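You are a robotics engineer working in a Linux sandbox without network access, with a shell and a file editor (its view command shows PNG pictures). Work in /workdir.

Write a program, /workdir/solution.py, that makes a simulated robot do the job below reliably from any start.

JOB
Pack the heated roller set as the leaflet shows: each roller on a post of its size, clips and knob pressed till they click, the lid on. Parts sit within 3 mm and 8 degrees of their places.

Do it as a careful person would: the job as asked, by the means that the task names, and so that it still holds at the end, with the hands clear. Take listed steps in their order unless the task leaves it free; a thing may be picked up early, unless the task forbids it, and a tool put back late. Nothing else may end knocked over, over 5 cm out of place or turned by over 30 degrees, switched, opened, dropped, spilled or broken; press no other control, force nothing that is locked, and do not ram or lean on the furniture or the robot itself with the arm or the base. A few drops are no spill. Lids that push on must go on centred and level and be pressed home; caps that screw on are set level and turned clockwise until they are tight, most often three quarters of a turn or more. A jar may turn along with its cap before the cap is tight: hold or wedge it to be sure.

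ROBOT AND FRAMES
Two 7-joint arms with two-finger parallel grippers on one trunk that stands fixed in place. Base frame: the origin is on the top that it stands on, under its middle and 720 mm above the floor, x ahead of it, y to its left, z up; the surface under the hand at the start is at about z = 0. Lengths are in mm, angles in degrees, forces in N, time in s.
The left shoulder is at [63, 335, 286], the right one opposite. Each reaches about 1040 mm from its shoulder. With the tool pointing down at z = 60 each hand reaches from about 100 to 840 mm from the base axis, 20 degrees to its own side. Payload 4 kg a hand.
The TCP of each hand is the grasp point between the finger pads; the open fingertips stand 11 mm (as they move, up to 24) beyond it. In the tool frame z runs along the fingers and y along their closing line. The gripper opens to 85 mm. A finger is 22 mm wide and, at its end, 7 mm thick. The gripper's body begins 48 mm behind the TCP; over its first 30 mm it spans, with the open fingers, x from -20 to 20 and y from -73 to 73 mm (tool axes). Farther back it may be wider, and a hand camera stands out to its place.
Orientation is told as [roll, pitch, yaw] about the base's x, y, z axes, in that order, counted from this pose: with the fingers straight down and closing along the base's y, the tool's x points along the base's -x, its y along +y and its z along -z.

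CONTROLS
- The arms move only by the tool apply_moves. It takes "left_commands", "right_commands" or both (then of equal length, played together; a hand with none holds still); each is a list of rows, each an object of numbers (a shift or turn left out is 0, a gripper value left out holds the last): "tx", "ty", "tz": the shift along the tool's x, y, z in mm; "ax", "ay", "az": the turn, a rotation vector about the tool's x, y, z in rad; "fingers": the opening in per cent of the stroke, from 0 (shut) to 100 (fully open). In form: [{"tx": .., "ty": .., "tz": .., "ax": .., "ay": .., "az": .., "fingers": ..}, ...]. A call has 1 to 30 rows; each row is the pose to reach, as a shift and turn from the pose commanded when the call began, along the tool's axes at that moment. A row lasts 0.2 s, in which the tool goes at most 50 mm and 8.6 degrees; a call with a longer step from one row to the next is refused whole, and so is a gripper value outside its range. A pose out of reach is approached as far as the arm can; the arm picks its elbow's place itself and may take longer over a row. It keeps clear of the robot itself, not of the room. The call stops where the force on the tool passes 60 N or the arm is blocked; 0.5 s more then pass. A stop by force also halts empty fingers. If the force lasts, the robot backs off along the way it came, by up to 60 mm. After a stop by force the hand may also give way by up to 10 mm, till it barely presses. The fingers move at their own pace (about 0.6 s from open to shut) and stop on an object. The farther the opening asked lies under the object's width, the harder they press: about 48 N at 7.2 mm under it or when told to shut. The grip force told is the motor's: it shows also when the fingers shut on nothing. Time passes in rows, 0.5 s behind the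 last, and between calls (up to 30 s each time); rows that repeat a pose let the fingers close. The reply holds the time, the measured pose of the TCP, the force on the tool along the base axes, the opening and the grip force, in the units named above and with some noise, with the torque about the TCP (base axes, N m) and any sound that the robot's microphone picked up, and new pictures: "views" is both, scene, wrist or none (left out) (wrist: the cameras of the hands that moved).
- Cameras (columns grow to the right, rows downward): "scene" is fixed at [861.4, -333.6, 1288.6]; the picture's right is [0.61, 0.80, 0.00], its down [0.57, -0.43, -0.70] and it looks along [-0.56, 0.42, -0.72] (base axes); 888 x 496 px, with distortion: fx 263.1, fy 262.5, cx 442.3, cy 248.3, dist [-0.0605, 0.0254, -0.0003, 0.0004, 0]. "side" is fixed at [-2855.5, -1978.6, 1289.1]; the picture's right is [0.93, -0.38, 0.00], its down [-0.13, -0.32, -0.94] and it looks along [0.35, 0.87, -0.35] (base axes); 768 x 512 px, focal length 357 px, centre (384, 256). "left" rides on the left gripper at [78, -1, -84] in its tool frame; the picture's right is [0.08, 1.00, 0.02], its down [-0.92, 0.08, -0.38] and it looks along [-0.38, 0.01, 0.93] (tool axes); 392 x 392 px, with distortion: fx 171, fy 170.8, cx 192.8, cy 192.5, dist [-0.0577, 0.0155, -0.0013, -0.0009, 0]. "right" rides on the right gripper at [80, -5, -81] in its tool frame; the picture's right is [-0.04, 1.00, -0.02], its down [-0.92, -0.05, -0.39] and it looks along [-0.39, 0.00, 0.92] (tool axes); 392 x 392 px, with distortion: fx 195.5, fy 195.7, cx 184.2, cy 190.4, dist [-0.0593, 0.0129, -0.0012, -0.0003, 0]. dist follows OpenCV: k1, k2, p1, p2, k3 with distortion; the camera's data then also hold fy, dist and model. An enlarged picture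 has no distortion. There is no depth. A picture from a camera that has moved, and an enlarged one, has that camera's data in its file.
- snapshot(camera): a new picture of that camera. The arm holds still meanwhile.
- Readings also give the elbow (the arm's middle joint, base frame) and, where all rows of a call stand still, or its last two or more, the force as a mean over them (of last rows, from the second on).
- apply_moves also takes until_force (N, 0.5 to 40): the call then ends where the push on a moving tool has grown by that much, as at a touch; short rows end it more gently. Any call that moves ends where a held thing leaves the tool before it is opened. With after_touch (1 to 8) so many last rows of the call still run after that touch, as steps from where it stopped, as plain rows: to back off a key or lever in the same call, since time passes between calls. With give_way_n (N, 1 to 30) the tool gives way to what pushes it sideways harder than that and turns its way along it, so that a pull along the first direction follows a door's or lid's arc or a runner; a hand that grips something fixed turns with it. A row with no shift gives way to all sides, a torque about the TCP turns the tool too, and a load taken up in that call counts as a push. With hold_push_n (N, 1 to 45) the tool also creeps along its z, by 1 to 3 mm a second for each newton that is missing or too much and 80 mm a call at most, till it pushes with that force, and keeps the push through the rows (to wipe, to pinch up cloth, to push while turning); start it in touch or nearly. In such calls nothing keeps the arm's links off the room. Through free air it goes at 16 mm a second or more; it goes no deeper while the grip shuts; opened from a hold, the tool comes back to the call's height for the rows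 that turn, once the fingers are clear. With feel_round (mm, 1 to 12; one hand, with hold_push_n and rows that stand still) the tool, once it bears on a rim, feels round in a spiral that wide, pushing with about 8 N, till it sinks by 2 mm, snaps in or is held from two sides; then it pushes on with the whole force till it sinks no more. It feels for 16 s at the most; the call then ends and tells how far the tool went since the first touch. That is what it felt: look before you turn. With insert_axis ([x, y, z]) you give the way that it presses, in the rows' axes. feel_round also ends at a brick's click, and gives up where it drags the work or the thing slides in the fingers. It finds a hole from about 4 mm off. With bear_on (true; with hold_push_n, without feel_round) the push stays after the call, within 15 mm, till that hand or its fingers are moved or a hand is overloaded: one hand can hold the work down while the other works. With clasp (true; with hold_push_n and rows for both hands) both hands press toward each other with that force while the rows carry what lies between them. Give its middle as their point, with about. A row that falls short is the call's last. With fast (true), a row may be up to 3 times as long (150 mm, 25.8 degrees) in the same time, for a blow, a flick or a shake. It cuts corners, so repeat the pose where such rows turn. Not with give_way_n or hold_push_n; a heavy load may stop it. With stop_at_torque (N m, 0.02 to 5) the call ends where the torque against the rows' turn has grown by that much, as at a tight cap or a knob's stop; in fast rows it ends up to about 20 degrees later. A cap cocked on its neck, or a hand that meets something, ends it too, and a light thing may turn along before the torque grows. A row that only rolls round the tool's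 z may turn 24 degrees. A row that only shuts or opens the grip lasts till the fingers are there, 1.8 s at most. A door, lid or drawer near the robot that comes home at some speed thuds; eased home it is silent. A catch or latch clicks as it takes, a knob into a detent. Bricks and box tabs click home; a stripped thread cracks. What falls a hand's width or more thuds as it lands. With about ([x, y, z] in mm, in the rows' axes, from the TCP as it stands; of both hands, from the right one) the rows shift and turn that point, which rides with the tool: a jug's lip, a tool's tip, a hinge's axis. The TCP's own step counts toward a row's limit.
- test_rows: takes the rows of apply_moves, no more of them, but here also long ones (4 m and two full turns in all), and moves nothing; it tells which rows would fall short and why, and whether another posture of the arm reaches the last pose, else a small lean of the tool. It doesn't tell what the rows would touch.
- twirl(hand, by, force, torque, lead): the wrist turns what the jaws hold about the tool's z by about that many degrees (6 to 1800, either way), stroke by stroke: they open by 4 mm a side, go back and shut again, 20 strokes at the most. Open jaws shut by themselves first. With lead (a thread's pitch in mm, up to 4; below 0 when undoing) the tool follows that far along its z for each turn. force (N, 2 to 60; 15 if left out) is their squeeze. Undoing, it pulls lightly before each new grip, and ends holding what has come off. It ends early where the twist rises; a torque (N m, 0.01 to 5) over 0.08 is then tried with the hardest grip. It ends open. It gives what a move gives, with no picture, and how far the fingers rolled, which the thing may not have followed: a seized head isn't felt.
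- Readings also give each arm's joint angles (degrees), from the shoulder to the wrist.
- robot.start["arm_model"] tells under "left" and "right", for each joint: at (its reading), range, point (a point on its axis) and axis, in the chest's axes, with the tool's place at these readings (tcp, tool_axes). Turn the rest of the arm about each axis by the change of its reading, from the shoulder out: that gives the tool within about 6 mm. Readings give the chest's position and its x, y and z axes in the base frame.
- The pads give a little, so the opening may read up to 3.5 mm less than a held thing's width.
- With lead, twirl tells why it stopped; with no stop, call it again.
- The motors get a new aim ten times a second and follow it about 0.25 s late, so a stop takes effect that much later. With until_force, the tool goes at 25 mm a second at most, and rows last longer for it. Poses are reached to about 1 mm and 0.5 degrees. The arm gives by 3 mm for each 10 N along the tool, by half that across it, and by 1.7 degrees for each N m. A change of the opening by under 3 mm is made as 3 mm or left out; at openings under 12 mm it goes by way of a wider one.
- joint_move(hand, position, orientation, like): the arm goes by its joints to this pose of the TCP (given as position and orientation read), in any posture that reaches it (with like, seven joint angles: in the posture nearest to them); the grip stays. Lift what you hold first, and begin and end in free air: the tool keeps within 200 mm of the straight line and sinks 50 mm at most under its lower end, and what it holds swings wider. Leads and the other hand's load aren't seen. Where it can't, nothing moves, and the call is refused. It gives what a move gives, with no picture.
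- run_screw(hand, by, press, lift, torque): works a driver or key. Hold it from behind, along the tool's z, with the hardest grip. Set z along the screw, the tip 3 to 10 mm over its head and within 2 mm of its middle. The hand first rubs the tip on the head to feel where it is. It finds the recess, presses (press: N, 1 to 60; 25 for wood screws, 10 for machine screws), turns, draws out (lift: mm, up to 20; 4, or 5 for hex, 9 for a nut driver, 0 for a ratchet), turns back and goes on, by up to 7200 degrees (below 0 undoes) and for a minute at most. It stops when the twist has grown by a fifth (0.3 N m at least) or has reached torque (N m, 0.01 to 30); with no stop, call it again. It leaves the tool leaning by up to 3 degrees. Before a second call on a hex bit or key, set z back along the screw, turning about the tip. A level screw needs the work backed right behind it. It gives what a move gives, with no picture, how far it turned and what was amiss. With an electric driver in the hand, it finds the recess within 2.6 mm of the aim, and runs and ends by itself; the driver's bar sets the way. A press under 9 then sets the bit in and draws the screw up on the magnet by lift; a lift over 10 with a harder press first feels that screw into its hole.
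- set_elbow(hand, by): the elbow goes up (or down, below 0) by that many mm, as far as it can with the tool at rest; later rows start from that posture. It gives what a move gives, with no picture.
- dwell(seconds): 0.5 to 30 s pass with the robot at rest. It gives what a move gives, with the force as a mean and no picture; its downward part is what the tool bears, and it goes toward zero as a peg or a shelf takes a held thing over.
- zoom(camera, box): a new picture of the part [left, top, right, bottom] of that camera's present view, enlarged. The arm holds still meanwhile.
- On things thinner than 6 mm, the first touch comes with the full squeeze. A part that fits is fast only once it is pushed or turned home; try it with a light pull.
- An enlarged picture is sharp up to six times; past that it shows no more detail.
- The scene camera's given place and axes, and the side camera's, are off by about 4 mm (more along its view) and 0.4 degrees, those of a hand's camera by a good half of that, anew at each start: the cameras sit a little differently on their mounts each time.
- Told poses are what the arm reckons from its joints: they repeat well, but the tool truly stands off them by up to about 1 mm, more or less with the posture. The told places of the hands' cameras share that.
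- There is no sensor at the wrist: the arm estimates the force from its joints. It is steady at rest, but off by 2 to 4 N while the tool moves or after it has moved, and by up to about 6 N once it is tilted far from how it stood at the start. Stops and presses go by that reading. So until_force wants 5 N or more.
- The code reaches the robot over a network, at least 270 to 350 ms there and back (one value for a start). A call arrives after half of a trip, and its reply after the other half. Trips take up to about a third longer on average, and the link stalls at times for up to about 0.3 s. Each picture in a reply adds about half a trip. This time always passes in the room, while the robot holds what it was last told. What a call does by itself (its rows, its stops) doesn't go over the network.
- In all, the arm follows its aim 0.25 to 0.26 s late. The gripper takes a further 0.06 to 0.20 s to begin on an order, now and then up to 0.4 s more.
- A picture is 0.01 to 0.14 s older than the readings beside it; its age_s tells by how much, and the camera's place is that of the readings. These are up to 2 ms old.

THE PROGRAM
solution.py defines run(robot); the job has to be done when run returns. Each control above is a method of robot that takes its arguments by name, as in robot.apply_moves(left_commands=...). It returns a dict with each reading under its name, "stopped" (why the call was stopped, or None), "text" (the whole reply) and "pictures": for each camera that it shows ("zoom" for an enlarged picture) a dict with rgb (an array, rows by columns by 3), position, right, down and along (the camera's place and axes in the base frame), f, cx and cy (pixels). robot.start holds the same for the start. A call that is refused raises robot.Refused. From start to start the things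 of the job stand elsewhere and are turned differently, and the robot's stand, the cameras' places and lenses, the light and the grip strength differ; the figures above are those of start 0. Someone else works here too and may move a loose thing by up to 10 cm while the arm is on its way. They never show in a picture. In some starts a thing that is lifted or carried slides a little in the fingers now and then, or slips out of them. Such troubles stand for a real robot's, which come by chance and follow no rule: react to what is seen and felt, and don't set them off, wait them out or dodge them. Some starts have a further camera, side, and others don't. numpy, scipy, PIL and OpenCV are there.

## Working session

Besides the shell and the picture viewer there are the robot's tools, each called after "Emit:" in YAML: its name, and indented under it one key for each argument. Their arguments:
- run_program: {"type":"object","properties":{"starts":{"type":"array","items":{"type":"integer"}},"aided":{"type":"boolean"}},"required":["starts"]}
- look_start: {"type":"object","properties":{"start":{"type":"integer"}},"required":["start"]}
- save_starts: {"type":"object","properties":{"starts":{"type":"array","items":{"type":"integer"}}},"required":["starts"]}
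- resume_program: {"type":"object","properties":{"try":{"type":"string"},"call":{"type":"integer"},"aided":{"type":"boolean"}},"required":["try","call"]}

Start 0 reads:
clock: 0.0
left_position: [448.3, 438.8, 320.3]
left_orientation: [0.0, 0.0, 0.0]
left_contact_force: [0.0, 0.0, 0.0]
left_ft_torque: [0.0, 0.0, 0.0]
left_finger_gap: 85.2
left_grasp_force: 0.0
left_joint angles: [29.1, 19.0, 62.1, 90.4, -17.0, 80.8, -145.6]
left_elbow: [189.0, 268.1, 681.9]
right_position: [375.5, -12.8, 352.2]
right_orientation: [0.0, 0.0, 0.1]
right_contact_force: [0.0, 0.0, 0.0]
right_ft_torque: [0.0, 0.0, 0.0]
right_finger_gap: 85.2
right_grasp_force: 0.1
right_joint angles: [45.9, 18.6, 1.2, 75.6, -0.4, 85.8, 135.4]
right_elbow: [157.0, -238.0, 684.9]
chest position: [-0.0, -0.0, 286.0]
chest axes: [[1.0, 0.0001, 0.0], [-0.0001, 1.0, 0.0], [0.0, 0.0, 1.0]]
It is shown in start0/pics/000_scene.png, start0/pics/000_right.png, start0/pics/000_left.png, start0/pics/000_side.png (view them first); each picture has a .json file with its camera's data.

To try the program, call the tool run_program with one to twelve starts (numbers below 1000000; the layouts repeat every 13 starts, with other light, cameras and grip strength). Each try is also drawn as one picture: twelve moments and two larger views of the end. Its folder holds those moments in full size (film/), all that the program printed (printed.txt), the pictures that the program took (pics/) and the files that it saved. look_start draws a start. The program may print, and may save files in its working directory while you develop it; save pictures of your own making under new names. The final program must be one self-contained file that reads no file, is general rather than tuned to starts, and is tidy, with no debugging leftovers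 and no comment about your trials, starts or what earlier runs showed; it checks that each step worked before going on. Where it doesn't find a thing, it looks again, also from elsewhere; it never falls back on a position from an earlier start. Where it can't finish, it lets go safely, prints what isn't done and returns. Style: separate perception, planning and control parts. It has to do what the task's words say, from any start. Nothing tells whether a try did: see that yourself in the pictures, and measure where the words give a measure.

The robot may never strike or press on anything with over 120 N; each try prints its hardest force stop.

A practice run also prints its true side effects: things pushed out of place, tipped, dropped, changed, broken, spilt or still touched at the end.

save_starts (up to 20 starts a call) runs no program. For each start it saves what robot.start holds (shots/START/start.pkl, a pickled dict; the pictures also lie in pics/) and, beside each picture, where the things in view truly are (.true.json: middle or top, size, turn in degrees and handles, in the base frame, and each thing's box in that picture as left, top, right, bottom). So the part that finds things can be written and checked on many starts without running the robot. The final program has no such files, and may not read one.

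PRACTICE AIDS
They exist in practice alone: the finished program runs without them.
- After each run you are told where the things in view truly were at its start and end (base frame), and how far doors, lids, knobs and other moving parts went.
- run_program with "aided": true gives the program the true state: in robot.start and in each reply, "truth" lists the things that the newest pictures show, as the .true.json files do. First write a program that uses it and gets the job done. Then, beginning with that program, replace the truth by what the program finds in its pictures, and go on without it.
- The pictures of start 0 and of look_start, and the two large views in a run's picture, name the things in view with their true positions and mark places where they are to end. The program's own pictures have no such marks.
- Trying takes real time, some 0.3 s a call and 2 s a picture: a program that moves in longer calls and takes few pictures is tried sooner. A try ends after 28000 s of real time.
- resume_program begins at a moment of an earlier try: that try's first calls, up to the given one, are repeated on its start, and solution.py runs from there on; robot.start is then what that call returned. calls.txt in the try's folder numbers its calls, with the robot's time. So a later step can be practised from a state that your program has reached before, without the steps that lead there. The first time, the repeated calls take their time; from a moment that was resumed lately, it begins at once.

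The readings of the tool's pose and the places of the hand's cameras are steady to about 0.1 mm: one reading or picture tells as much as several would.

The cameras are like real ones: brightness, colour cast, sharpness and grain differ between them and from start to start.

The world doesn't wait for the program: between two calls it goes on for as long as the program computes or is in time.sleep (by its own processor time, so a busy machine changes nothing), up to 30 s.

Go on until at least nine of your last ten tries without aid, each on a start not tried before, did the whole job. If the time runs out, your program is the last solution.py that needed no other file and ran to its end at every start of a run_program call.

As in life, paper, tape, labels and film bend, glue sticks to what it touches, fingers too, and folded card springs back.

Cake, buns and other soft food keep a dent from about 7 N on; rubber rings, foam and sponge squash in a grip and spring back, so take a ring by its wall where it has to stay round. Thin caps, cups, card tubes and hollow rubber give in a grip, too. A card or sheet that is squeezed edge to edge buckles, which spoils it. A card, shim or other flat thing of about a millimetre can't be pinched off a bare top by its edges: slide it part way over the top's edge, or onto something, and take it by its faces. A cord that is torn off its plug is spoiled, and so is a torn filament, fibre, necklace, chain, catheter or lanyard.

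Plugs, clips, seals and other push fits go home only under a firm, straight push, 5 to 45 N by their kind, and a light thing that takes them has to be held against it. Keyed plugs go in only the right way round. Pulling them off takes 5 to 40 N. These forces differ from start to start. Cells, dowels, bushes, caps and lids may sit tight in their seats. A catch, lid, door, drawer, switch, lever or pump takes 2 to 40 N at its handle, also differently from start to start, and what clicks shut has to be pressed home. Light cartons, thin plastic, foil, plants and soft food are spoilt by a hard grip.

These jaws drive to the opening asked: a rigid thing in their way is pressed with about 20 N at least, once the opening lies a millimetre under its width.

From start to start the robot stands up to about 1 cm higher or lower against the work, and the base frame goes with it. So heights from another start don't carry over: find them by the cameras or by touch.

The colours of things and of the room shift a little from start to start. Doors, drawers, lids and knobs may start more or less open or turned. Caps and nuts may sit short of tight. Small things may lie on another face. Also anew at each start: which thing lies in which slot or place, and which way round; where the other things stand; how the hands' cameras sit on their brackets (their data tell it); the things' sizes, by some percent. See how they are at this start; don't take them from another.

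```bash
cd /workdir && ls -laR . | head -50 && cat start0/pics/*.json && python3 -V && nproc && free -g
```

```text
.:
total 16
drwxr-xr-x  4 agent agent 4096 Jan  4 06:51 .
drwxr-xr-x 22 root  root  4096 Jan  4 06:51 ..
drwxr-xr-x  2 agent agent 4096 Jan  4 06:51 pics
drwxr-xr-x  3 agent agent 4096 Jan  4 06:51 start0

./pics:
total 8
drwxr-xr-x 2 agent agent 4096 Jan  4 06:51 .
drwxr-xr-x 4 agent agent 4096 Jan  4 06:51 ..

./start0:
total 12
drwxr-xr-x 3 agent agent 4096 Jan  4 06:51 .
drwxr-xr-x 4 agent agent 4096 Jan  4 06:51 ..
drwxr-xr-x 2 agent agent 4096 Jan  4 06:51 pics

./start0/pics:
total 1784
drwxr-xr-x 2 agent agent   4096 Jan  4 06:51 .
drwxr-xr-x 3 agent agent   4096 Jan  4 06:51 ..
-rw-r--r-- 1 agent agent    275 Jan  1  1970 000_left.json
-rw-r--r-- 1 agent agent 259129 Jan  1  1970 000_left.png
-rw-r--r-- 1 agent agent    274 Jan  1  1970 000_right.json
-rw-r--r-- 1 agent agent 246626 Jan  1  1970 000_right.png
-rw-r--r-- 1 agent agent    275 Jan  1  1970 000_scene.json
-rw-r--r-- 1 agent agent 725659 Jan  1  1970 000_scene.png
-rw-r--r-- 1 agent agent    199 Jan  1  1970 000_side.json
-rw-r--r-- 1 agent agent 560252 Jan  1  1970 000_side.png
{"position": [370.8, 436.8, 405.0], "right": [-0.078, 0.9968, -0.0147], "down": [0.9236, 0.0779, 0.3754], "along": [0.3754, 0.0157, -0.9267], "f": 171.0, "cx": 192.8, "cy": 192.5, "fy": 170.8, "dist": [-0.0577, 0.0155, -0.0013, -0.0009, 0], "model": "radial", "age_s": 0.034}{"position": [295.8, -17.5, 432.5], "right": [0.0401, 0.9989, 0.0233], "down": [0.9184, -0.046, 0.3929], "along": [0.3935, 0.0057, -0.9193], "f": 195.5, "cx": 184.2, "cy": 190.4, "fy": 195.7, "dist": [-0.0593, 0.0129, -0.0012, -0.0003, 0], "model": "radial", "age_s": 0.038}{"position": [861.4, -333.6, 1288.6], "right": [0.6061, 0.7954, 0.0],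 "down": [0.5693, -0.4338, -0.6984], "along": [-0.5555, 0.4233, -0.7157], "f": 263.1, "cx": 442.3, "cy": 248.3, "fy": 262.5, "dist": [-0.0605, 0.0254, -0.0003, 0.0004, 0], "model": "radial", "age_s": 0.127}{"position": [-2855.5, -1978.6, 1289.1], "right": [0.9268, -0.3756, 0.0], "down": [-0.1316, -0.3247, -0.9366], "along": [0.3518, 0.868, -0.3504], "f": 357.3, "cx": 384.0, "cy": 256.0, "age_s": 0.067}Python 3.13.15
2
               total        used        free      shared  buff/cache   available
Mem:               3           0           3           0           0           3
Swap:              0           0           0
```

View /workdir/start0/pics/000_scene.png

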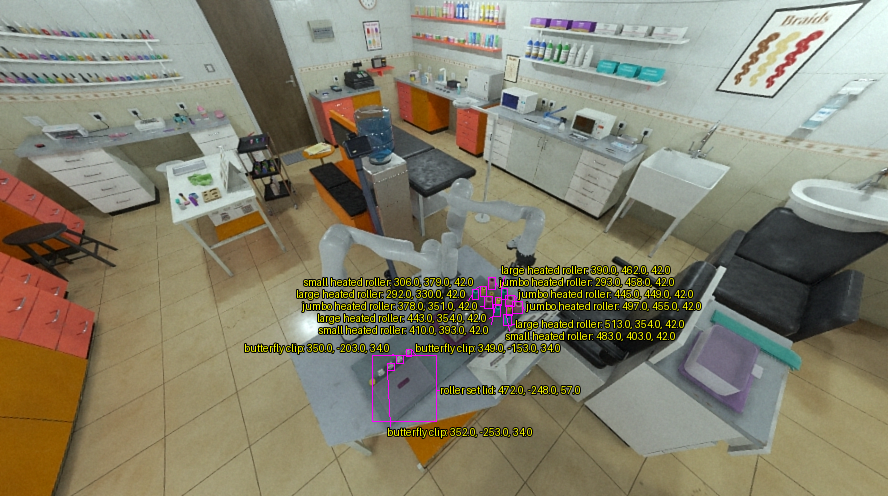

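View /workdir/start0/pics/000_right.png

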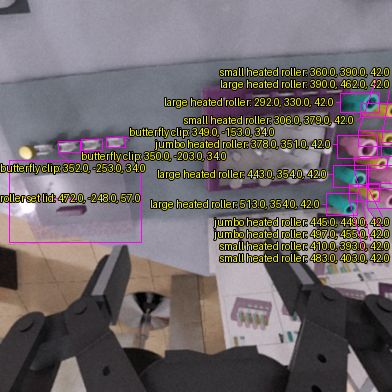

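View /workdir/start0/pics/000_left.png

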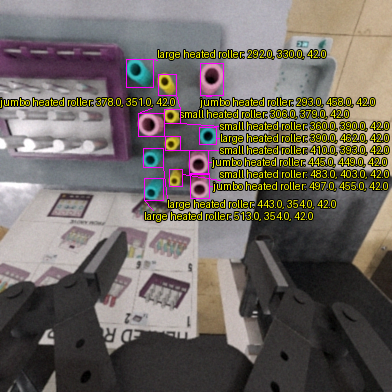

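View /workdir/start0/pics/000_side.png

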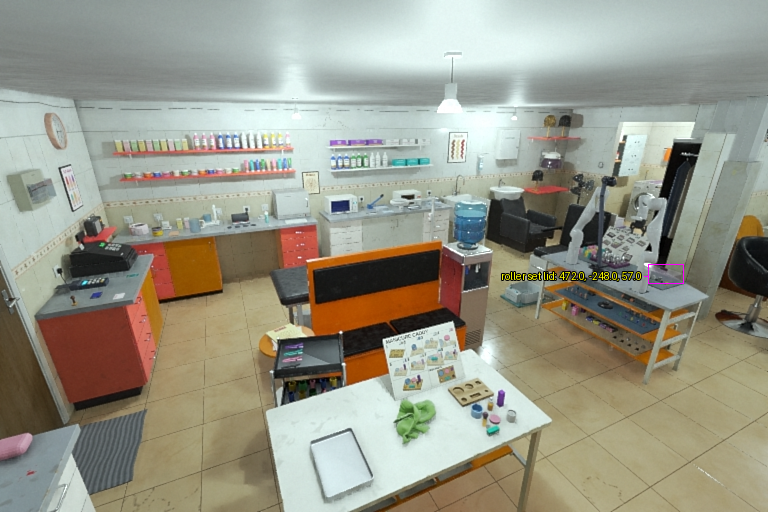

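Emit:
save_starts:
  starts: [0,1,2,3,4,5,6,7,8,9,10,11,12,13,14,15,16,17,18,19]

```text
shots/0: start.pkl, pics/000_scene.true.json, pics/000_right.true.json, pics/000_left.true.json, pics/000_side.true.json
shots/1: start.pkl, pics/000_scene.true.json, pics/000_right.true.json, pics/000_left.true.json, pics/000_side.true.json
shots/2: start.pkl, pics/000_scene.true.json, pics/000_right.true.json, pics/000_left.true.json, pics/000_side.true.json
shots/3: start.pkl, pics/000_scene.true.json, pics/000_right.true.json, pics/000_left.true.json, pics/000_side.true.json
shots/4: start.pkl, pics/000_scene.true.json, pics/000_right.true.json, pics/000_left.true.json, pics/000_side.true.json
shots/5: start.pkl, pics/000_scene.true.json, pics/000_right.true.json, pics/000_left.true.json, pics/000_side.true.json
shots/6: start.pkl, pics/000_scene.true.json, pics/000_right.true.json, pics/000_left.true.json, pics/000_side.true.json
shots/7: start.pkl, pics/000_scene.true.json, pics/000_right.true.json, pics/000_left.true.json, pics/000_side.true.json
shots/8: start.pkl, pics/000_scene.true.json, pics/000_right.true.json, pics/000_left.true.json, pics/000_side.true.json
shots/9: start.pkl, pics/000_scene.true.json, pics/000_right.true.json, pics/000_left.true.json, pics/000_side.true.json
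shots/10: start.pkl, pics/000_scene.true.json, pics/000_right.true.json, pics/000_left.true.json, pics/000_side.true.json
shots/11: start.pkl, pics/000_scene.true.json, pics/000_right.true.json, pics/000_left.true.json
shots/12: start.pkl, pics/000_scene.true.json, pics/000_right.true.json, pics/000_left.true.json, pics/000_side.true.json
shots/13: start.pkl, pics/000_scene.true.json, pics/000_right.true.json, pics/000_left.true.json, pics/000_side.true.json
shots/14: start.pkl, pics/000_scene.true.json, pics/000_right.true.json, pics/000_left.true.json, pics/000_side.true.json
shots/15: start.pkl, pics/000_scene.true.json, pics/000_right.true.json, pics/000_left.true.json, pics/000_side.true.json
shots/16: start.pkl, pics/000_scene.true.json, pics/000_right.true.json, pics/000_left.true.json, pics/000_side.true.json
shots/17: start.pkl, pics/000_scene.true.json, pics/000_right.true.json, pics/000_left.true.json, pics/000_side.true.json
shots/18: start.pkl, pics/000_scene.true.json, pics/000_right.true.json, pics/000_left.true.json, pics/000_side.true.json
shots/19: start.pkl, pics/000_scene.true.json, pics/000_right.true.json, pics/000_left.true.json, pics/000_side.true.json
```

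Emit:
look_start:
  start: 1

```text
clock: 0.0
left_position: [461.3, 492.7, 319.6]
left_orientation: [0.1, -0.1, 0.1]
left_contact_force: [0.0, 0.0, 0.0]
left_ft_torque: [0.0, 0.0, 0.0]
left_finger_gap: 85.1
left_grasp_force: 0.2
left_joint angles: [4.3, 18.8, 37.5, 84.7, -11.4, 80.3, -146.5]
left_elbow: [199.0, 326.0, 683.0]
right_position: [375.8, -0.8, 293.0]
right_orientation: [0.1, -0.1, 0.1]
right_contact_force: [0.0, 0.0, 0.0]
right_ft_torque: [0.0, 0.0, 0.0]
right_finger_gap: 85.1
right_grasp_force: 0.0
right_joint angles: [46.0, 21.0, -0.1, 83.1, 0.0, 75.8, 134.1]
right_elbow: [167.9, -225.9, 678.9]
chest position: [0.0, 0.1, 285.8]
chest axes: [[1.0, -0.0004, 0.0], [0.0004, 1.0, 0.0], [0.0, 0.0, 1.0]]
pictures: runs/002_start1/pics/000_scene.png, runs/002_start1/pics/000_right.png, runs/002_start1/pics/000_left.png, runs/002_start1/pics/000_side.png
```

```bash
cd /workdir && ls shots/0/pics; for c in scene right left; do echo $c; cat shots/0/pics/000_$c.true.json; echo; done; python3 -c "
import pickle
d=pickle.load(open('shots/0/start.pkl','rb'))
for k,v in d.items():
    if k=='pictures':
        for c,p in v.items(): print(c,{kk:(vv if kk!='rgb' else vv.shape) for kk,vv in p.items()})
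    else: print(k,v)
"
```

```text
000_left.json
000_left.png
000_left.true.json
000_right.json
000_right.png
000_right.true.json
000_scene.json
000_scene.png
000_scene.true.json
000_side.json
000_side.png
000_side.true.json
scene
{"time_s": 0.0, "things": [{"name": "jumbo heated roller", "centre": [293.0, 458.0, 42.0], "size": [38.0, 38.0, 60.0], "yaw": -1.0, "tilt": 0, "foot_top_z": [12.0, 72.0], "box": [488, 277, 495, 289]}, {"name": "jumbo heated roller", "centre": [378.0, 351.0, 42.0], "size": [38.0, 38.0, 60.0], "yaw": -56.0, "tilt": 0, "foot_top_z": [12.0, 72.0], "box": [484, 296, 492, 308]}, {"name": "jumbo heated roller", "centre": [445.0, 449.0, 42.0], "size": [38.0, 38.0, 60.0], "yaw": 146.0, "tilt": 0, "foot_top_z": [12.0, 72.0], "box": [505, 295, 514, 306]}, {"name": "jumbo heated roller", "centre": [497.0, 455.0, 42.0], "size": [38.0, 38.0, 60.0], "yaw": 138.0, "tilt": 0, "foot_top_z": [12.0, 72.0], "box": [512, 301, 522, 313]}, {"name": "large heated roller", "centre": [292.0, 330.0, 42.0], "size": [30.0, 30.0, 60.0], "yaw": -56.0, "tilt": 0, "foot_top_z": [12.0, 72.0], "box": [472, 289, 478, 299]}, {"name": "large heated roller", "centre": [390.0, 462.0, 42.0], "size": [30.0, 30.0, 60.0], "yaw": 126.0, "tilt": 0, "foot_top_z": [12.0, 72.0], "box": [501, 288, 507, 299]}, {"name": "large heated roller", "centre": [443.0, 354.0, 42.0], "size": [30.0, 30.0, 60.0], "yaw": 177.0, "tilt": 0, "foot_top_z": [12.0, 72.0], "box": [493, 304, 500, 316]}, {"name": "large heated roller", "centre": [513.0, 354.0, 42.0], "size": [30.0, 30.0, 60.0], "yaw": -34.0, "tilt": 0, "foot_top_z": [12.0, 72.0], "box": [503, 314, 511, 325]}, {"name": "small heated roller", "centre": [306.0, 379.0, 42.0], "size": [23.0, 23.0, 60.0], "yaw": -162.0, "tilt": 0, "foot_top_z": [12.0, 72.0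], "box": [480, 286, 486, 296]}, {"name": "small heated roller", "centre": [360.0, 390.0, 42.0], "size": [23.0, 23.0, 60.0], "yaw": -93.0, "tilt": 0, "foot_top_z": [12.0, 72.0]}, {"name": "small heated roller", "centre": [410.0, 393.0, 42.0], "size": [23.0, 23.0, 60.0], "yaw": -174.0, "tilt": 0, "foot_top_z": [12.0, 72.0], "box": [495, 297, 501, 305]}, {"name": "small heated roller", "centre": [483.0, 403.0, 42.0], "size": [23.0, 23.0, 60.0], "yaw": 43.0, "tilt": 0, "foot_top_z": [12.0, 72.0], "box": [506, 305, 512, 315]}, {"name": "roller set lid", "centre": [472.0, -248.0, 57.0], "size": [230.0, 150.0, 91.0], "yaw": 92.0, "tilt": 0, "foot_top_z": [12.0, 103.0], "box": [372, 355, 436, 421]}, {"name": "butterfly clip", "centre": [349.0, -153.0, 34.0], "size": [28.0, 17.0, 33.0], "yaw": 93.0, "tilt": 0, "foot_top_z": [17.0, 50.0], "box": [406, 349, 411, 356]}, {"name": "butterfly clip", "centre": [350.0, -203.0, 34.0], "size": [28.0, 17.0, 33.0], "yaw": -88.0, "tilt": 0, "foot_top_z": [17.0, 50.0], "box": [396, 355, 403, 363]}, {"name": "butterfly clip", "centre": [352.0, -253.0, 34.0], "size": [28.0, 17.0, 33.0], "yaw": -88.0, "tilt": 0, "foot_top_z": [17.0, 50.0], "box": [387, 363, 394, 370]}]}
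right
{"time_s": 0.0, "things": [{"name": "jumbo heated roller", "centre": [293.0, 458.0, 42.0], "size": [38.0, 38.0, 60.0], "yaw": -1.0, "tilt": 0, "foot_top_z": [12.0, 72.0]}, {"name": "jumbo heated roller", "centre": [378.0, 351.0, 42.0], "size": [38.0, 38.0, 60.0], "yaw": -56.0, "tilt": 0, "foot_top_z": [12.0, 72.0], "box": [337, 135, 377, 158]}, {"name": "jumbo heated roller", "centre": [445.0, 449.0, 42.0], "size": [38.0, 38.0, 60.0], "yaw": 146.0, "tilt": 0, "foot_top_z": [12.0, 72.0], "box": [368, 165, 397, 188]}, {"name": "jumbo heated roller", "centre": [497.0, 455.0, 42.0], "size": [38.0, 38.0, 60.0], "yaw": 138.0, "tilt": 0, "foot_top_z": [12.0, 72.0], "box": [367, 183, 397, 208]}, {"name": "large heated roller", "centre": [292.0, 330.0, 42.0], "size": [30.0, 30.0, 60.0], "yaw": -56.0, "tilt": 0, "foot_top_z": [12.0, 72.0], "box": [340, 93, 379, 112]}, {"name": "large heated roller", "centre": [390.0, 462.0, 42.0], "size": [30.0, 30.0, 60.0], "yaw": 126.0, "tilt": 0, "foot_top_z": [12.0, 72.0], "box": [381, 142, 397, 156]}, {"name": "large heated roller", "centre": [443.0, 354.0, 42.0], "size": [30.0, 30.0, 60.0], "yaw": 177.0, "tilt": 0, "foot_top_z": [12.0, 72.0], "box": [333, 165, 366, 187]}, {"name": "large heated roller", "centre": [513.0, 354.0, 42.0], "size": [30.0, 30.0, 60.0], "yaw": -34.0, "tilt": 0, "foot_top_z": [12.0, 72.0], "box": [326, 193, 357, 215]}, {"name": "small heated roller", "centre": [306.0, 379.0, 42.0], "size": [23.0, 23.0, 60.0], "yaw": -162.0, "tilt": 0, "foot_top_z": [12.0, 72.0], "box": [360, 103, 396, 117]}, {"name": "small heated roller", "centre": [360.0, 390.0, 42.0], "size": [23.0, 23.0, 60.0], "yaw": -93.0, "tilt": 0, "foot_top_z": [12.0, 72.0], "box": [358, 130, 395, 146]}, {"name": "small heated roller", "centre": [410.0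, 393.0, 42.0], "size": [23.0, 23.0, 60.0], "yaw": -174.0, "tilt": 0, "foot_top_z": [12.0, 72.0], "box": [354, 156, 387, 169]}, {"name": "small heated roller", "centre": [483.0, 403.0, 42.0], "size": [23.0, 23.0, 60.0], "yaw": 43.0, "tilt": 0, "foot_top_z": [12.0, 72.0], "box": [349, 184, 379, 201]}, {"name": "roller set lid", "centre": [472.0, -248.0, 57.0], "size": [230.0, 150.0, 91.0], "yaw": 92.0, "tilt": 0, "foot_top_z": [12.0, 103.0], "box": [9, 160, 141, 242]}, {"name": "butterfly clip", "centre": [349.0, -153.0, 34.0], "size": [28.0, 17.0, 33.0], "yaw": 93.0, "tilt": 0, "foot_top_z": [17.0, 50.0], "box": [106, 137, 125, 147]}, {"name": "butterfly clip", "centre": [350.0, -203.0, 34.0], "size": [28.0, 17.0, 33.0], "yaw": -88.0, "tilt": 0, "foot_top_z": [17.0, 50.0], "box": [81, 139, 102, 150]}, {"name": "butterfly clip", "centre": [352.0, -253.0, 34.0], "size": [28.0, 17.0, 33.0], "yaw": -88.0, "tilt": 0, "foot_top_z": [17.0, 50.0], "box": [58, 141, 80, 152]}]}
left
{"time_s": 0.0, "things": [{"name": "jumbo heated roller", "centre": [293.0, 458.0, 42.0], "size": [38.0, 38.0, 60.0], "yaw": -1.0, "tilt": 0, "foot_top_z": [12.0, 72.0], "box": [200, 63, 223, 95]}, {"name": "jumbo heated roller", "centre": [378.0, 351.0, 42.0], "size": [38.0, 38.0, 60.0], "yaw": -56.0, "tilt": 0, "foot_top_z": [12.0, 72.0], "box": [138, 113, 164, 136]}, {"name": "jumbo heated roller", "centre": [445.0, 449.0, 42.0], "size": [38.0, 38.0, 60.0], "yaw": 146.0, "tilt": 0, "foot_top_z": [12.0, 72.0], "box": [189, 150, 208, 174]}, {"name": "jumbo heated roller", "centre": [497.0, 455.0, 42.0], "size": [38.0, 38.0, 60.0], "yaw": 138.0, "tilt": 0, "foot_top_z": [12.0, 72.0], "box": [190, 173, 209, 198]}, {"name": "large heated roller", "centre": [292.0, 330.0, 42.0], "size": [30.0, 30.0, 60.0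], "yaw": -56.0, "tilt": 0, "foot_top_z": [12.0, 72.0], "box": [126, 59, 153, 87]}, {"name": "large heated roller", "centre": [390.0, 462.0, 42.0], "size": [30.0, 30.0, 60.0], "yaw": 126.0, "tilt": 0, "foot_top_z": [12.0, 72.0], "box": [199, 127, 216, 144]}, {"name": "large heated roller", "centre": [443.0, 354.0, 42.0], "size": [30.0, 30.0, 60.0], "yaw": 177.0, "tilt": 0, "foot_top_z": [12.0, 72.0], "box": [143, 148, 163, 167]}, {"name": "large heated roller", "centre": [513.0, 354.0, 42.0], "size": [30.0, 30.0, 60.0], "yaw": -34.0, "tilt": 0, "foot_top_z": [12.0, 72.0], "box": [144, 178, 163, 200]}, {"name": "small heated roller", "centre": [306.0, 379.0, 42.0], "size": [23.0, 23.0, 60.0], "yaw": -162.0, "tilt": 0, "foot_top_z": [12.0, 72.0], "box": [158, 74, 176, 95]}, {"name": "small heated roller", "centre": [360.0, 390.0, 42.0], "size": [23.0, 23.0, 60.0], "yaw": -93.0, "tilt": 0, "foot_top_z": [12.0, 72.0], "box": [164, 109, 180, 123]}, {"name": "small heated roller", "centre": [410.0, 393.0, 42.0], "size": [23.0, 23.0, 60.0], "yaw": -174.0, "tilt": 0, "foot_top_z": [12.0, 72.0], "box": [165, 136, 180, 150]}, {"name": "small heated roller", "centre": [483.0, 403.0, 42.0], "size": [23.0, 23.0, 60.0], "yaw": 43.0, "tilt": 0, "foot_top_z": [12.0, 72.0], "box": [169, 169, 182, 186]}, {"name": "roller set lid", "centre": [472.0, -248.0, 57.0], "size": [230.0, 150.0, 91.0], "yaw": 92.0, "tilt": 0, "foot_top_z": [12.0, 103.0]}, {"name": "butterfly clip", "centre": [349.0, -153.0, 34.0], "size": [28.0, 17.0, 33.0], "yaw": 93.0, "tilt": 0, "foot_top_z": [17.0, 50.0]}, {"name": "butterfly clip", "centre": [350.0, -203.0, 34.0], "size": [28.0, 17.0, 33.0], "yaw": -88.0, "tilt": 0, "foot_top_z": [17.0, 50.0]}, {"name": "butterfly clip", "centre": [352.0, -253.0, 34.0], "size":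 [28.0, 17.0, 33.0], "yaw": -88.0, "tilt": 0, "foot_top_z": [17.0, 50.0]}]}
stopped None
text clock: 0.0
left_position: [448.3, 438.8, 320.3]
left_orientation: [0.0, 0.0, 0.0]
left_contact_force: [0.0, 0.0, 0.0]
left_ft_torque: [0.0, 0.0, 0.0]
left_finger_gap: 85.2
left_grasp_force: 0.0
left_joint angles: [29.1, 19.0, 62.1, 90.4, -17.0, 80.8, -145.6]
left_elbow: [189.0, 268.1, 681.9]
right_position: [375.5, -12.8, 352.2]
right_orientation: [0.0, 0.0, 0.1]
right_contact_force: [0.0, 0.0, 0.0]
right_ft_torque: [0.0, 0.0, 0.0]
right_finger_gap: 85.2
right_grasp_force: 0.1
right_joint angles: [45.9, 18.6, 1.2, 75.6, -0.4, 85.8, 135.4]
right_elbow: [157.0, -238.0, 684.9]
chest position: [-0.0, -0.0, 286.0]
chest axes: [[1.0, 0.0001, 0.0], [-0.0001, 1.0, 0.0], [0.0, 0.0, 1.0]]
clock 0.0
left_position [448.3, 438.8, 320.3]
left_orientation [0.0, 0.0, 0.0]
left_contact_force [0.0, 0.0, 0.0]
left_ft_torque [0.0, 0.0, 0.0]
left_finger_gap 85.2
left_grasp_force 0.0
left_joint angles [29.1, 19.0, 62.1, 90.4, -17.0, 80.8, -145.6]
left_elbow [189.0, 268.1, 681.9]
right_position [375.5, -12.8, 352.2]
right_orientation [0.0, 0.0, 0.1]
right_contact_force [0.0, 0.0, 0.0]
right_ft_torque [0.0, 0.0, 0.0]
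right_finger_gap 85.2
right_grasp_force 0.1
right_joint angles [45.9, 18.6, 1.2, 75.6, -0.4, 85.8, 135.4]
right_elbow [157.0, -238.0, 684.9]
chest position [-0.0, -0.0, 286.0]
chest axes [[1.0, 0.0001, 0.0], [-0.0001, 1.0, 0.0], [0.0, 0.0, 1.0]]
scene {'position': array([ 861.4, -333.6, 1288.6]), 'right': array([0.6061, 0.7954, 0.    ]), 'down': array([ 0.5693, -0.4338, -0.6984]), 'along': array([-0.5555,  0.4233, -0.7157]), 'f': 263.1, 'cx': 442.3, 'cy': 248.3, 'fy': 262.5, 'dist': array([-0.0605,  0.0254, -0.0003,  0.0004,  0.    ]), 'model': 'radial', 'age_s': 0.127, 'rgb': (496, 888, 3)}
right {'position': array([295.8, -17.5, 432.5]), 'right': array([0.0401, 0.9989, 0.0233]), 'down': array([ 0.9184, -0.046 ,  0.3929]), 'along': array([ 0.3935,  0.0057, -0.9193]), 'f': 195.5, 'cx': 184.2, 'cy': 190.4, 'fy': 195.7, 'dist': array([-0.0593,  0.0129, -0.0012, -0.0003,  0.    ]), 'model': 'radial', 'age_s': 0.038, 'rgb': (392, 392, 3)}
left {'position': array([370.8, 436.8, 405. ]), 'right': array([-0.078 ,  0.9968, -0.0147]), 'down': array([0.9236, 0.0779, 0.3754]), 'along': array([ 0.3754,  0.0157, -0.9267]), 'f': 171.0, 'cx': 192.8, 'cy': 192.5, 'fy': 170.8, 'dist': array([-0.0577,  0.0155, -0.0013, -0.0009,  0.    ]), 'model': 'radial', 'age_s': 0.034, 'rgb': (392, 392, 3)}
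side {'position': array([-2855.5, -1978.6,  1289.1]), 'right': array([ 0.9268, -0.3756,  0.    ]), 'down': array([-0.1316, -0.3247, -0.9366]), 'along': array([ 0.3518,  0.868 , -0.3504]), 'f': 357.3, 'cx': 384.0, 'cy': 256.0, 'age_s': 0.067, 'rgb': (512, 768, 3)}
arm_model {'left': {'at': [29.08, 19.03, 62.09, 90.42, -16.96, 80.8, -145.56], 'range': [[-175.0, 175.0], [-126.0, 126.0], [-175.0, 175.0], [2.0, 145.0], [-175.0, 175.0], [-117.0, 117.0], [-175.0, 175.0]], 'point': [[60.0, 330.0, -128.3], [62.6, 334.7, 0.0], [125.7, 306.9, 198.9], [188.8, 268.4, 396.0], [361.7, 379.6, 360.9], [448.0, 438.6, 344.0], [448.2, 438.5, 176.5]], 'axis': [[0.0, 0.0, -1.0], [0.486, 0.874, 0.0], [0.285, -0.1585, 0.9453], [-0.5027, 0.815, 0.2882], [0.814, 0.5585, -0.1596], [-0.5657, 0.8246, 0.0003], [0.0002, 0.0004, -1.0]], 'slides': [False, False, False, False, False, False, False], 'tcp': [448.2, 438.6, 34.5], 'tool_axes': [[-1.0, -0.0001, -0.0002], [-0.0001, 1.0, 0.0004], [0.0002, 0.0004, -1.0]]}, 'right': {'at': [45.85, 18.56, 1.25, 75.63, -0.36, 85.83, 135.44], 'range': [[-175.0, 175.0], [-126.0, 126.0], [-175.0, 175.0], [2.0, 145.0], [-175.0, 175.0], [-117.0, 117.0], [-175.0, 175.0]], 'point': [[60.0, -330.0, -128.3], [63.9, -333.7, 0.0], [115.1, -290.1, 199.5], [157.2, -237.6, 398.9], [300.6, -87.0, 383.6], [375.7, -12.6, 375.9], [375.6, -12.6, 208.4]], 'axis': [[0.0, 0.0, 1.0], [-0.7175, 0.6965, 0.0], [-0.2217, -0.2284, -0.948], [-0.703, 0.7112, -0.0069], [-0.7096, -0.7008, 0.073], [-0.7027, 0.7115, -0.0007], [-0.0003, 0.0008, 1.0]], 'slides': [False, False, False, False, False, False, False], 'tcp': [375.6, -12.7, 66.4], 'tool_axes': [[-1.0, -0.0014, -0.0002], [-0.0014, 1.0, -0.0008], [0.0003, -0.0008, -1.0]]}}
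```

```bash
cd /workdir && python3 -c "
import cv2,numpy as np
print(cv2.__version__)
for g in range(4):
  rows=[]
  for s in range(g*4,g*4+4,2):
    r=[]
    for t in (s,s+1):
      r+= [cv2.imread(f'shots/{t}/pics/000_right.png'),cv2.imread(f'shots/{t}/pics/000_left.png')]
    rows.append(np.hstack(r))
  cv2.imwrite(f'pics/m{g}.png',np.vstack(rows))
"; pip list 2>/dev/null
```

```text
4.12.0
```

View /workdir/pics/m0.png

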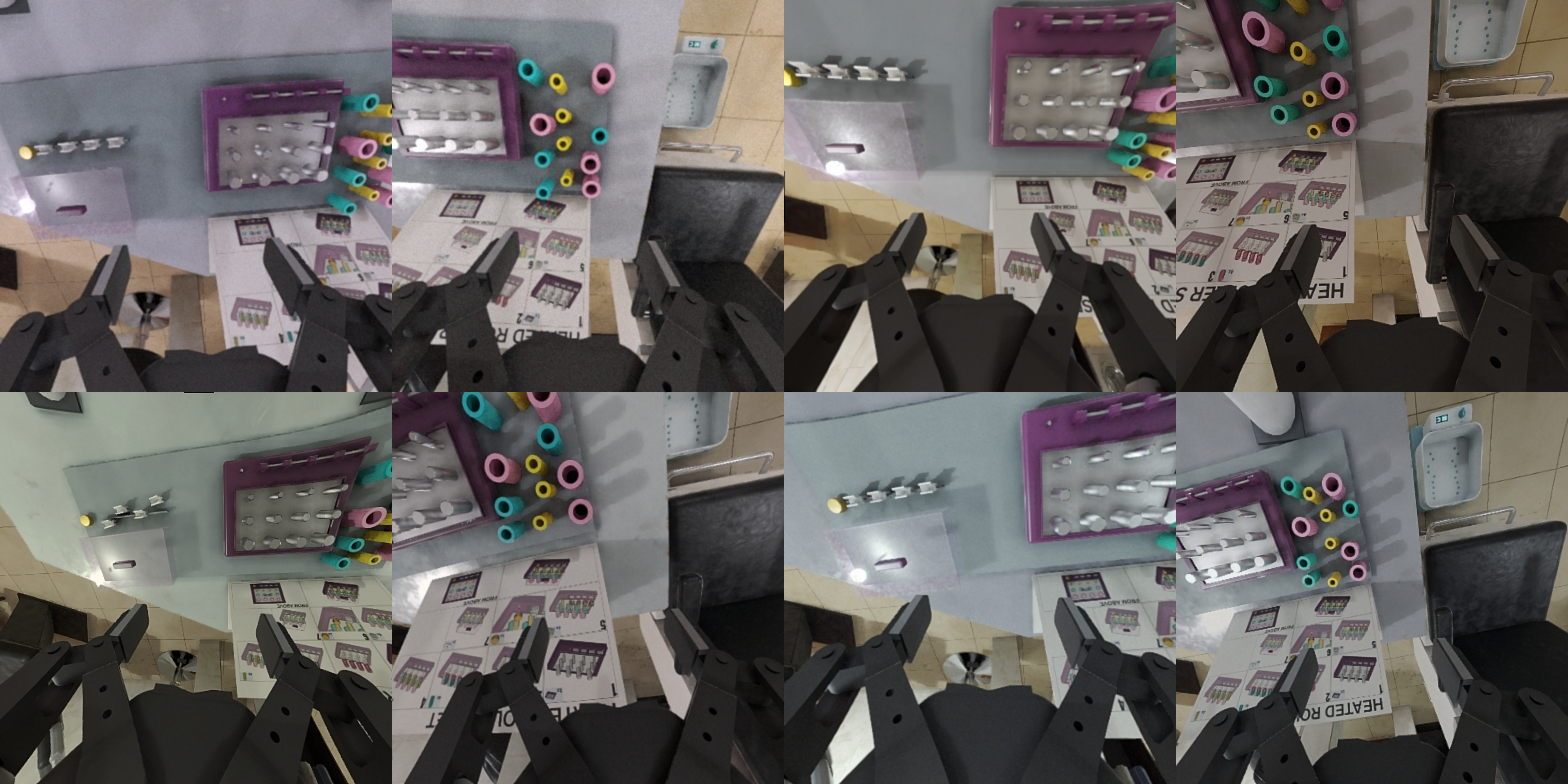

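View /workdir/pics/m1.png

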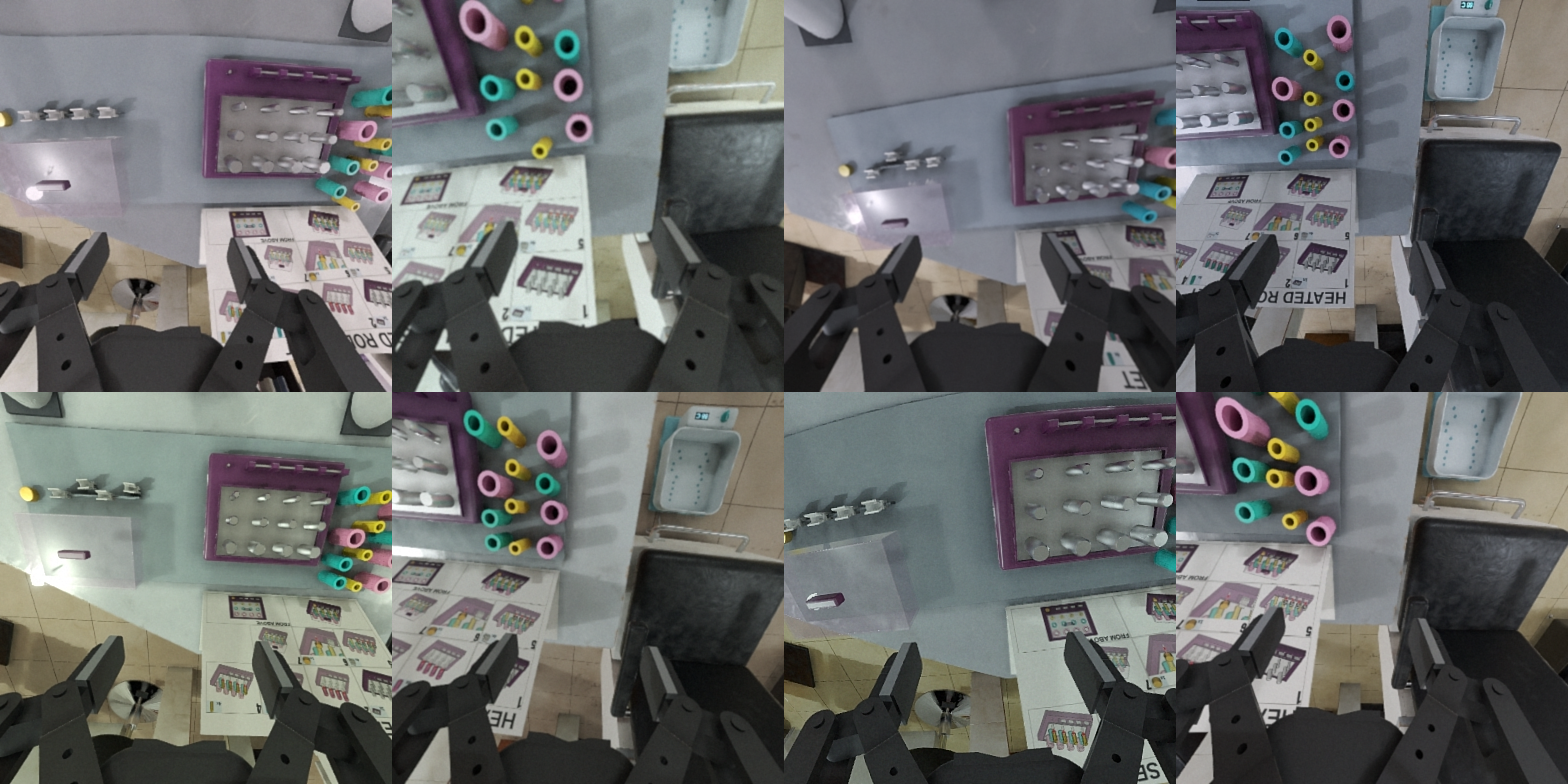

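View /workdir/pics/m2.png

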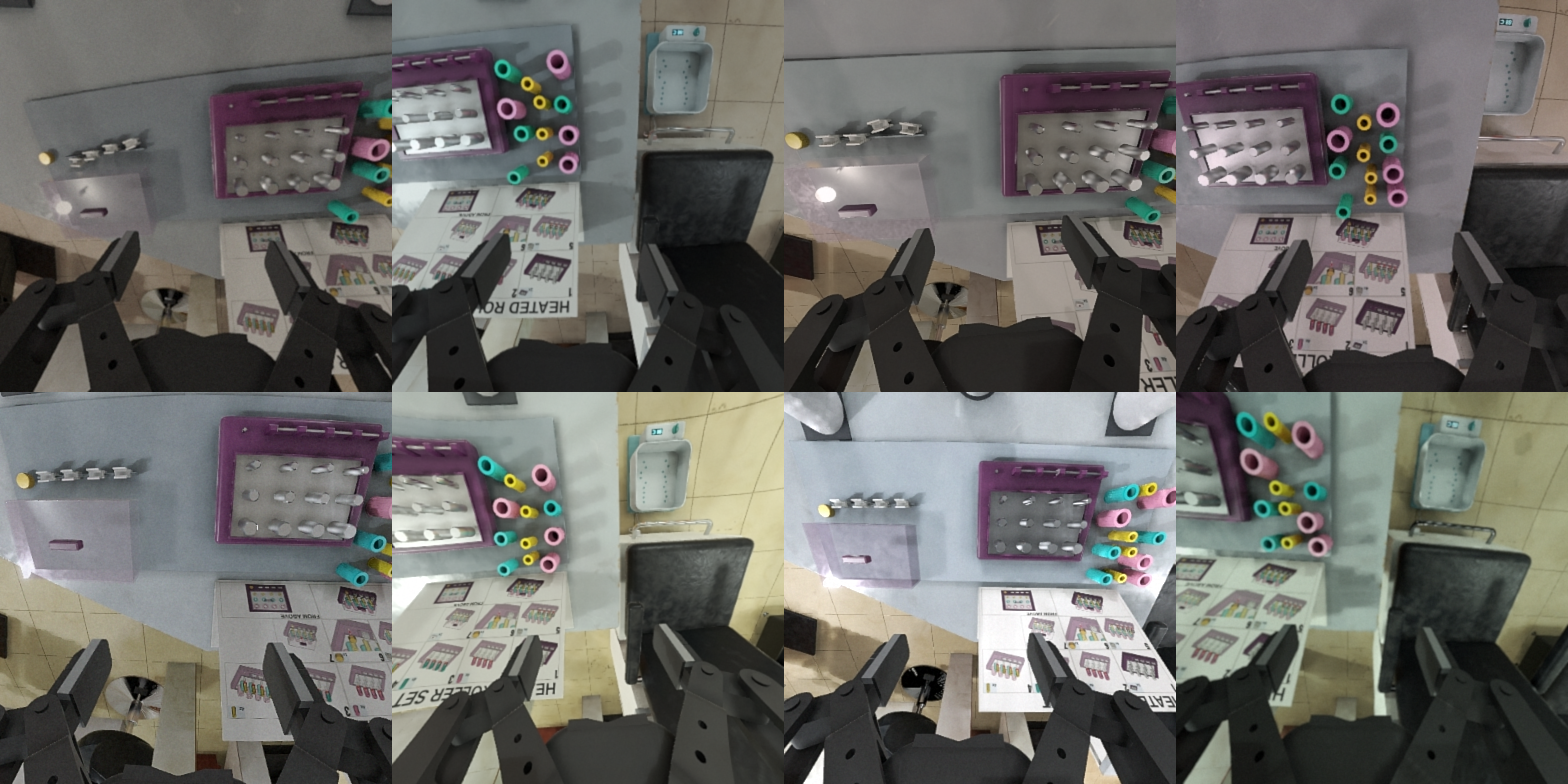

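View /workdir/pics/m3.png

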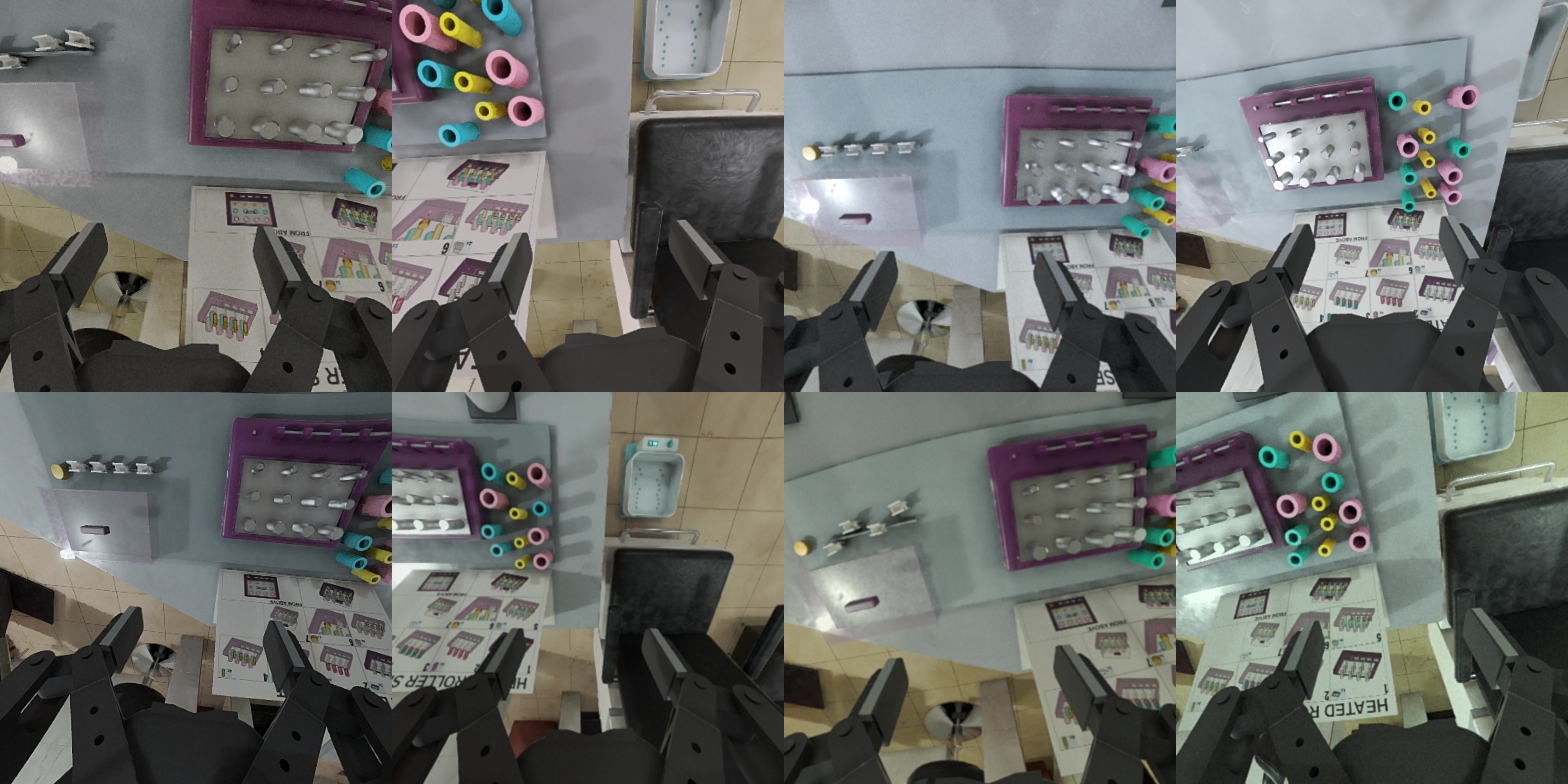

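```bash
cd /workdir && mkdir -p dev && cat > dev/lib0.py <<'EOF'
import numpy as np, cv2, pickle, json
from scipy.spatial.transform import Rotation as Rot
R0=np.diag([-1.,1,-1])
def ori(r,p,y): return Rot.from_euler('xyz',[r,p,y],degrees=True).as_matrix()@R0
class Hand:
    def __init__(s,robot,name):
        s.robot=robot;s.name=name;s.last=robot.start
        s.sync()
    def sync(s):
        s.p=np.array(s.last[s.name+'_position'],float);s.R=ori(*s.last[s.name+'_orientation'])
    def go(s,p,R=None,f=None,step=45,**kw):
        p=np.array(p,float);R=s.R if R is None else R
        d=s.R.T@(p-s.p);rv=Rot.from_matrix(s.R.T@R).as_rotvec()
        n=max(1,int(np.ceil(max(np.linalg.norm(d)/step,np.degrees(np.linalg.norm(rv))/8))))
        if n>30:
            s.go((p+s.p)/2,s.R@Rot.from_rotvec(rv/2).as_matrix(),f,step);return s.go(p,R,f,step,**kw)
        rows=[]
        for i in range(1,n+1):
            r=dict(zip(('tx','ty','tz','ax','ay','az'),map(float,np.r_[d,rv]*i/n)))
            if f is not None:r['fingers']=f
            rows.append(r)
        s.last=s.robot.apply_moves(**{s.name+'_commands':rows},**kw)
        s.p,s.R=p,R
        if s.last['stopped']: print('STOP',s.last['stopped']);s.sync()
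        return s.last
EOF
cat dev/lib0.py > solution.py; cat >> solution.py <<'EOF'
def run(robot):
    r=Hand(robot,'right');l=Hand(robot,'left')
    print(json.dumps(robot.start.get('truth')))
    l.go([400,560,330])
    a=r.go([500,200,300],ori(0,-35,0),views='wrist');print(a['text']);print(a.keys())
    for b in ([60,0,330,270],[60,20,200,160],[190,20,330,160],[60,140,200,280],[190,140,330,280]):
        a=robot.zoom(camera='right',box=b)
    print(a['text'],{k:(v if k!='rgb' else v.shape) for k,v in a['pictures']['zoom'].items()})
    r.go([430,150,220],ori(0,0,0),views='wrist')
    a=robot.zoom(camera='right',box=[60,0,310,250])
    print(json.dumps(a.get('truth')))
    r.go([400,-220,200],ori(0,0,0),views='wrist')
    a=robot.zoom(camera='right',box=[60,0,310,250])
    print(json.dumps(a.get('truth')))
    a=robot.zoom(camera='right',box=[80,30,200,150])
EOF
```

```text
(no output)
```

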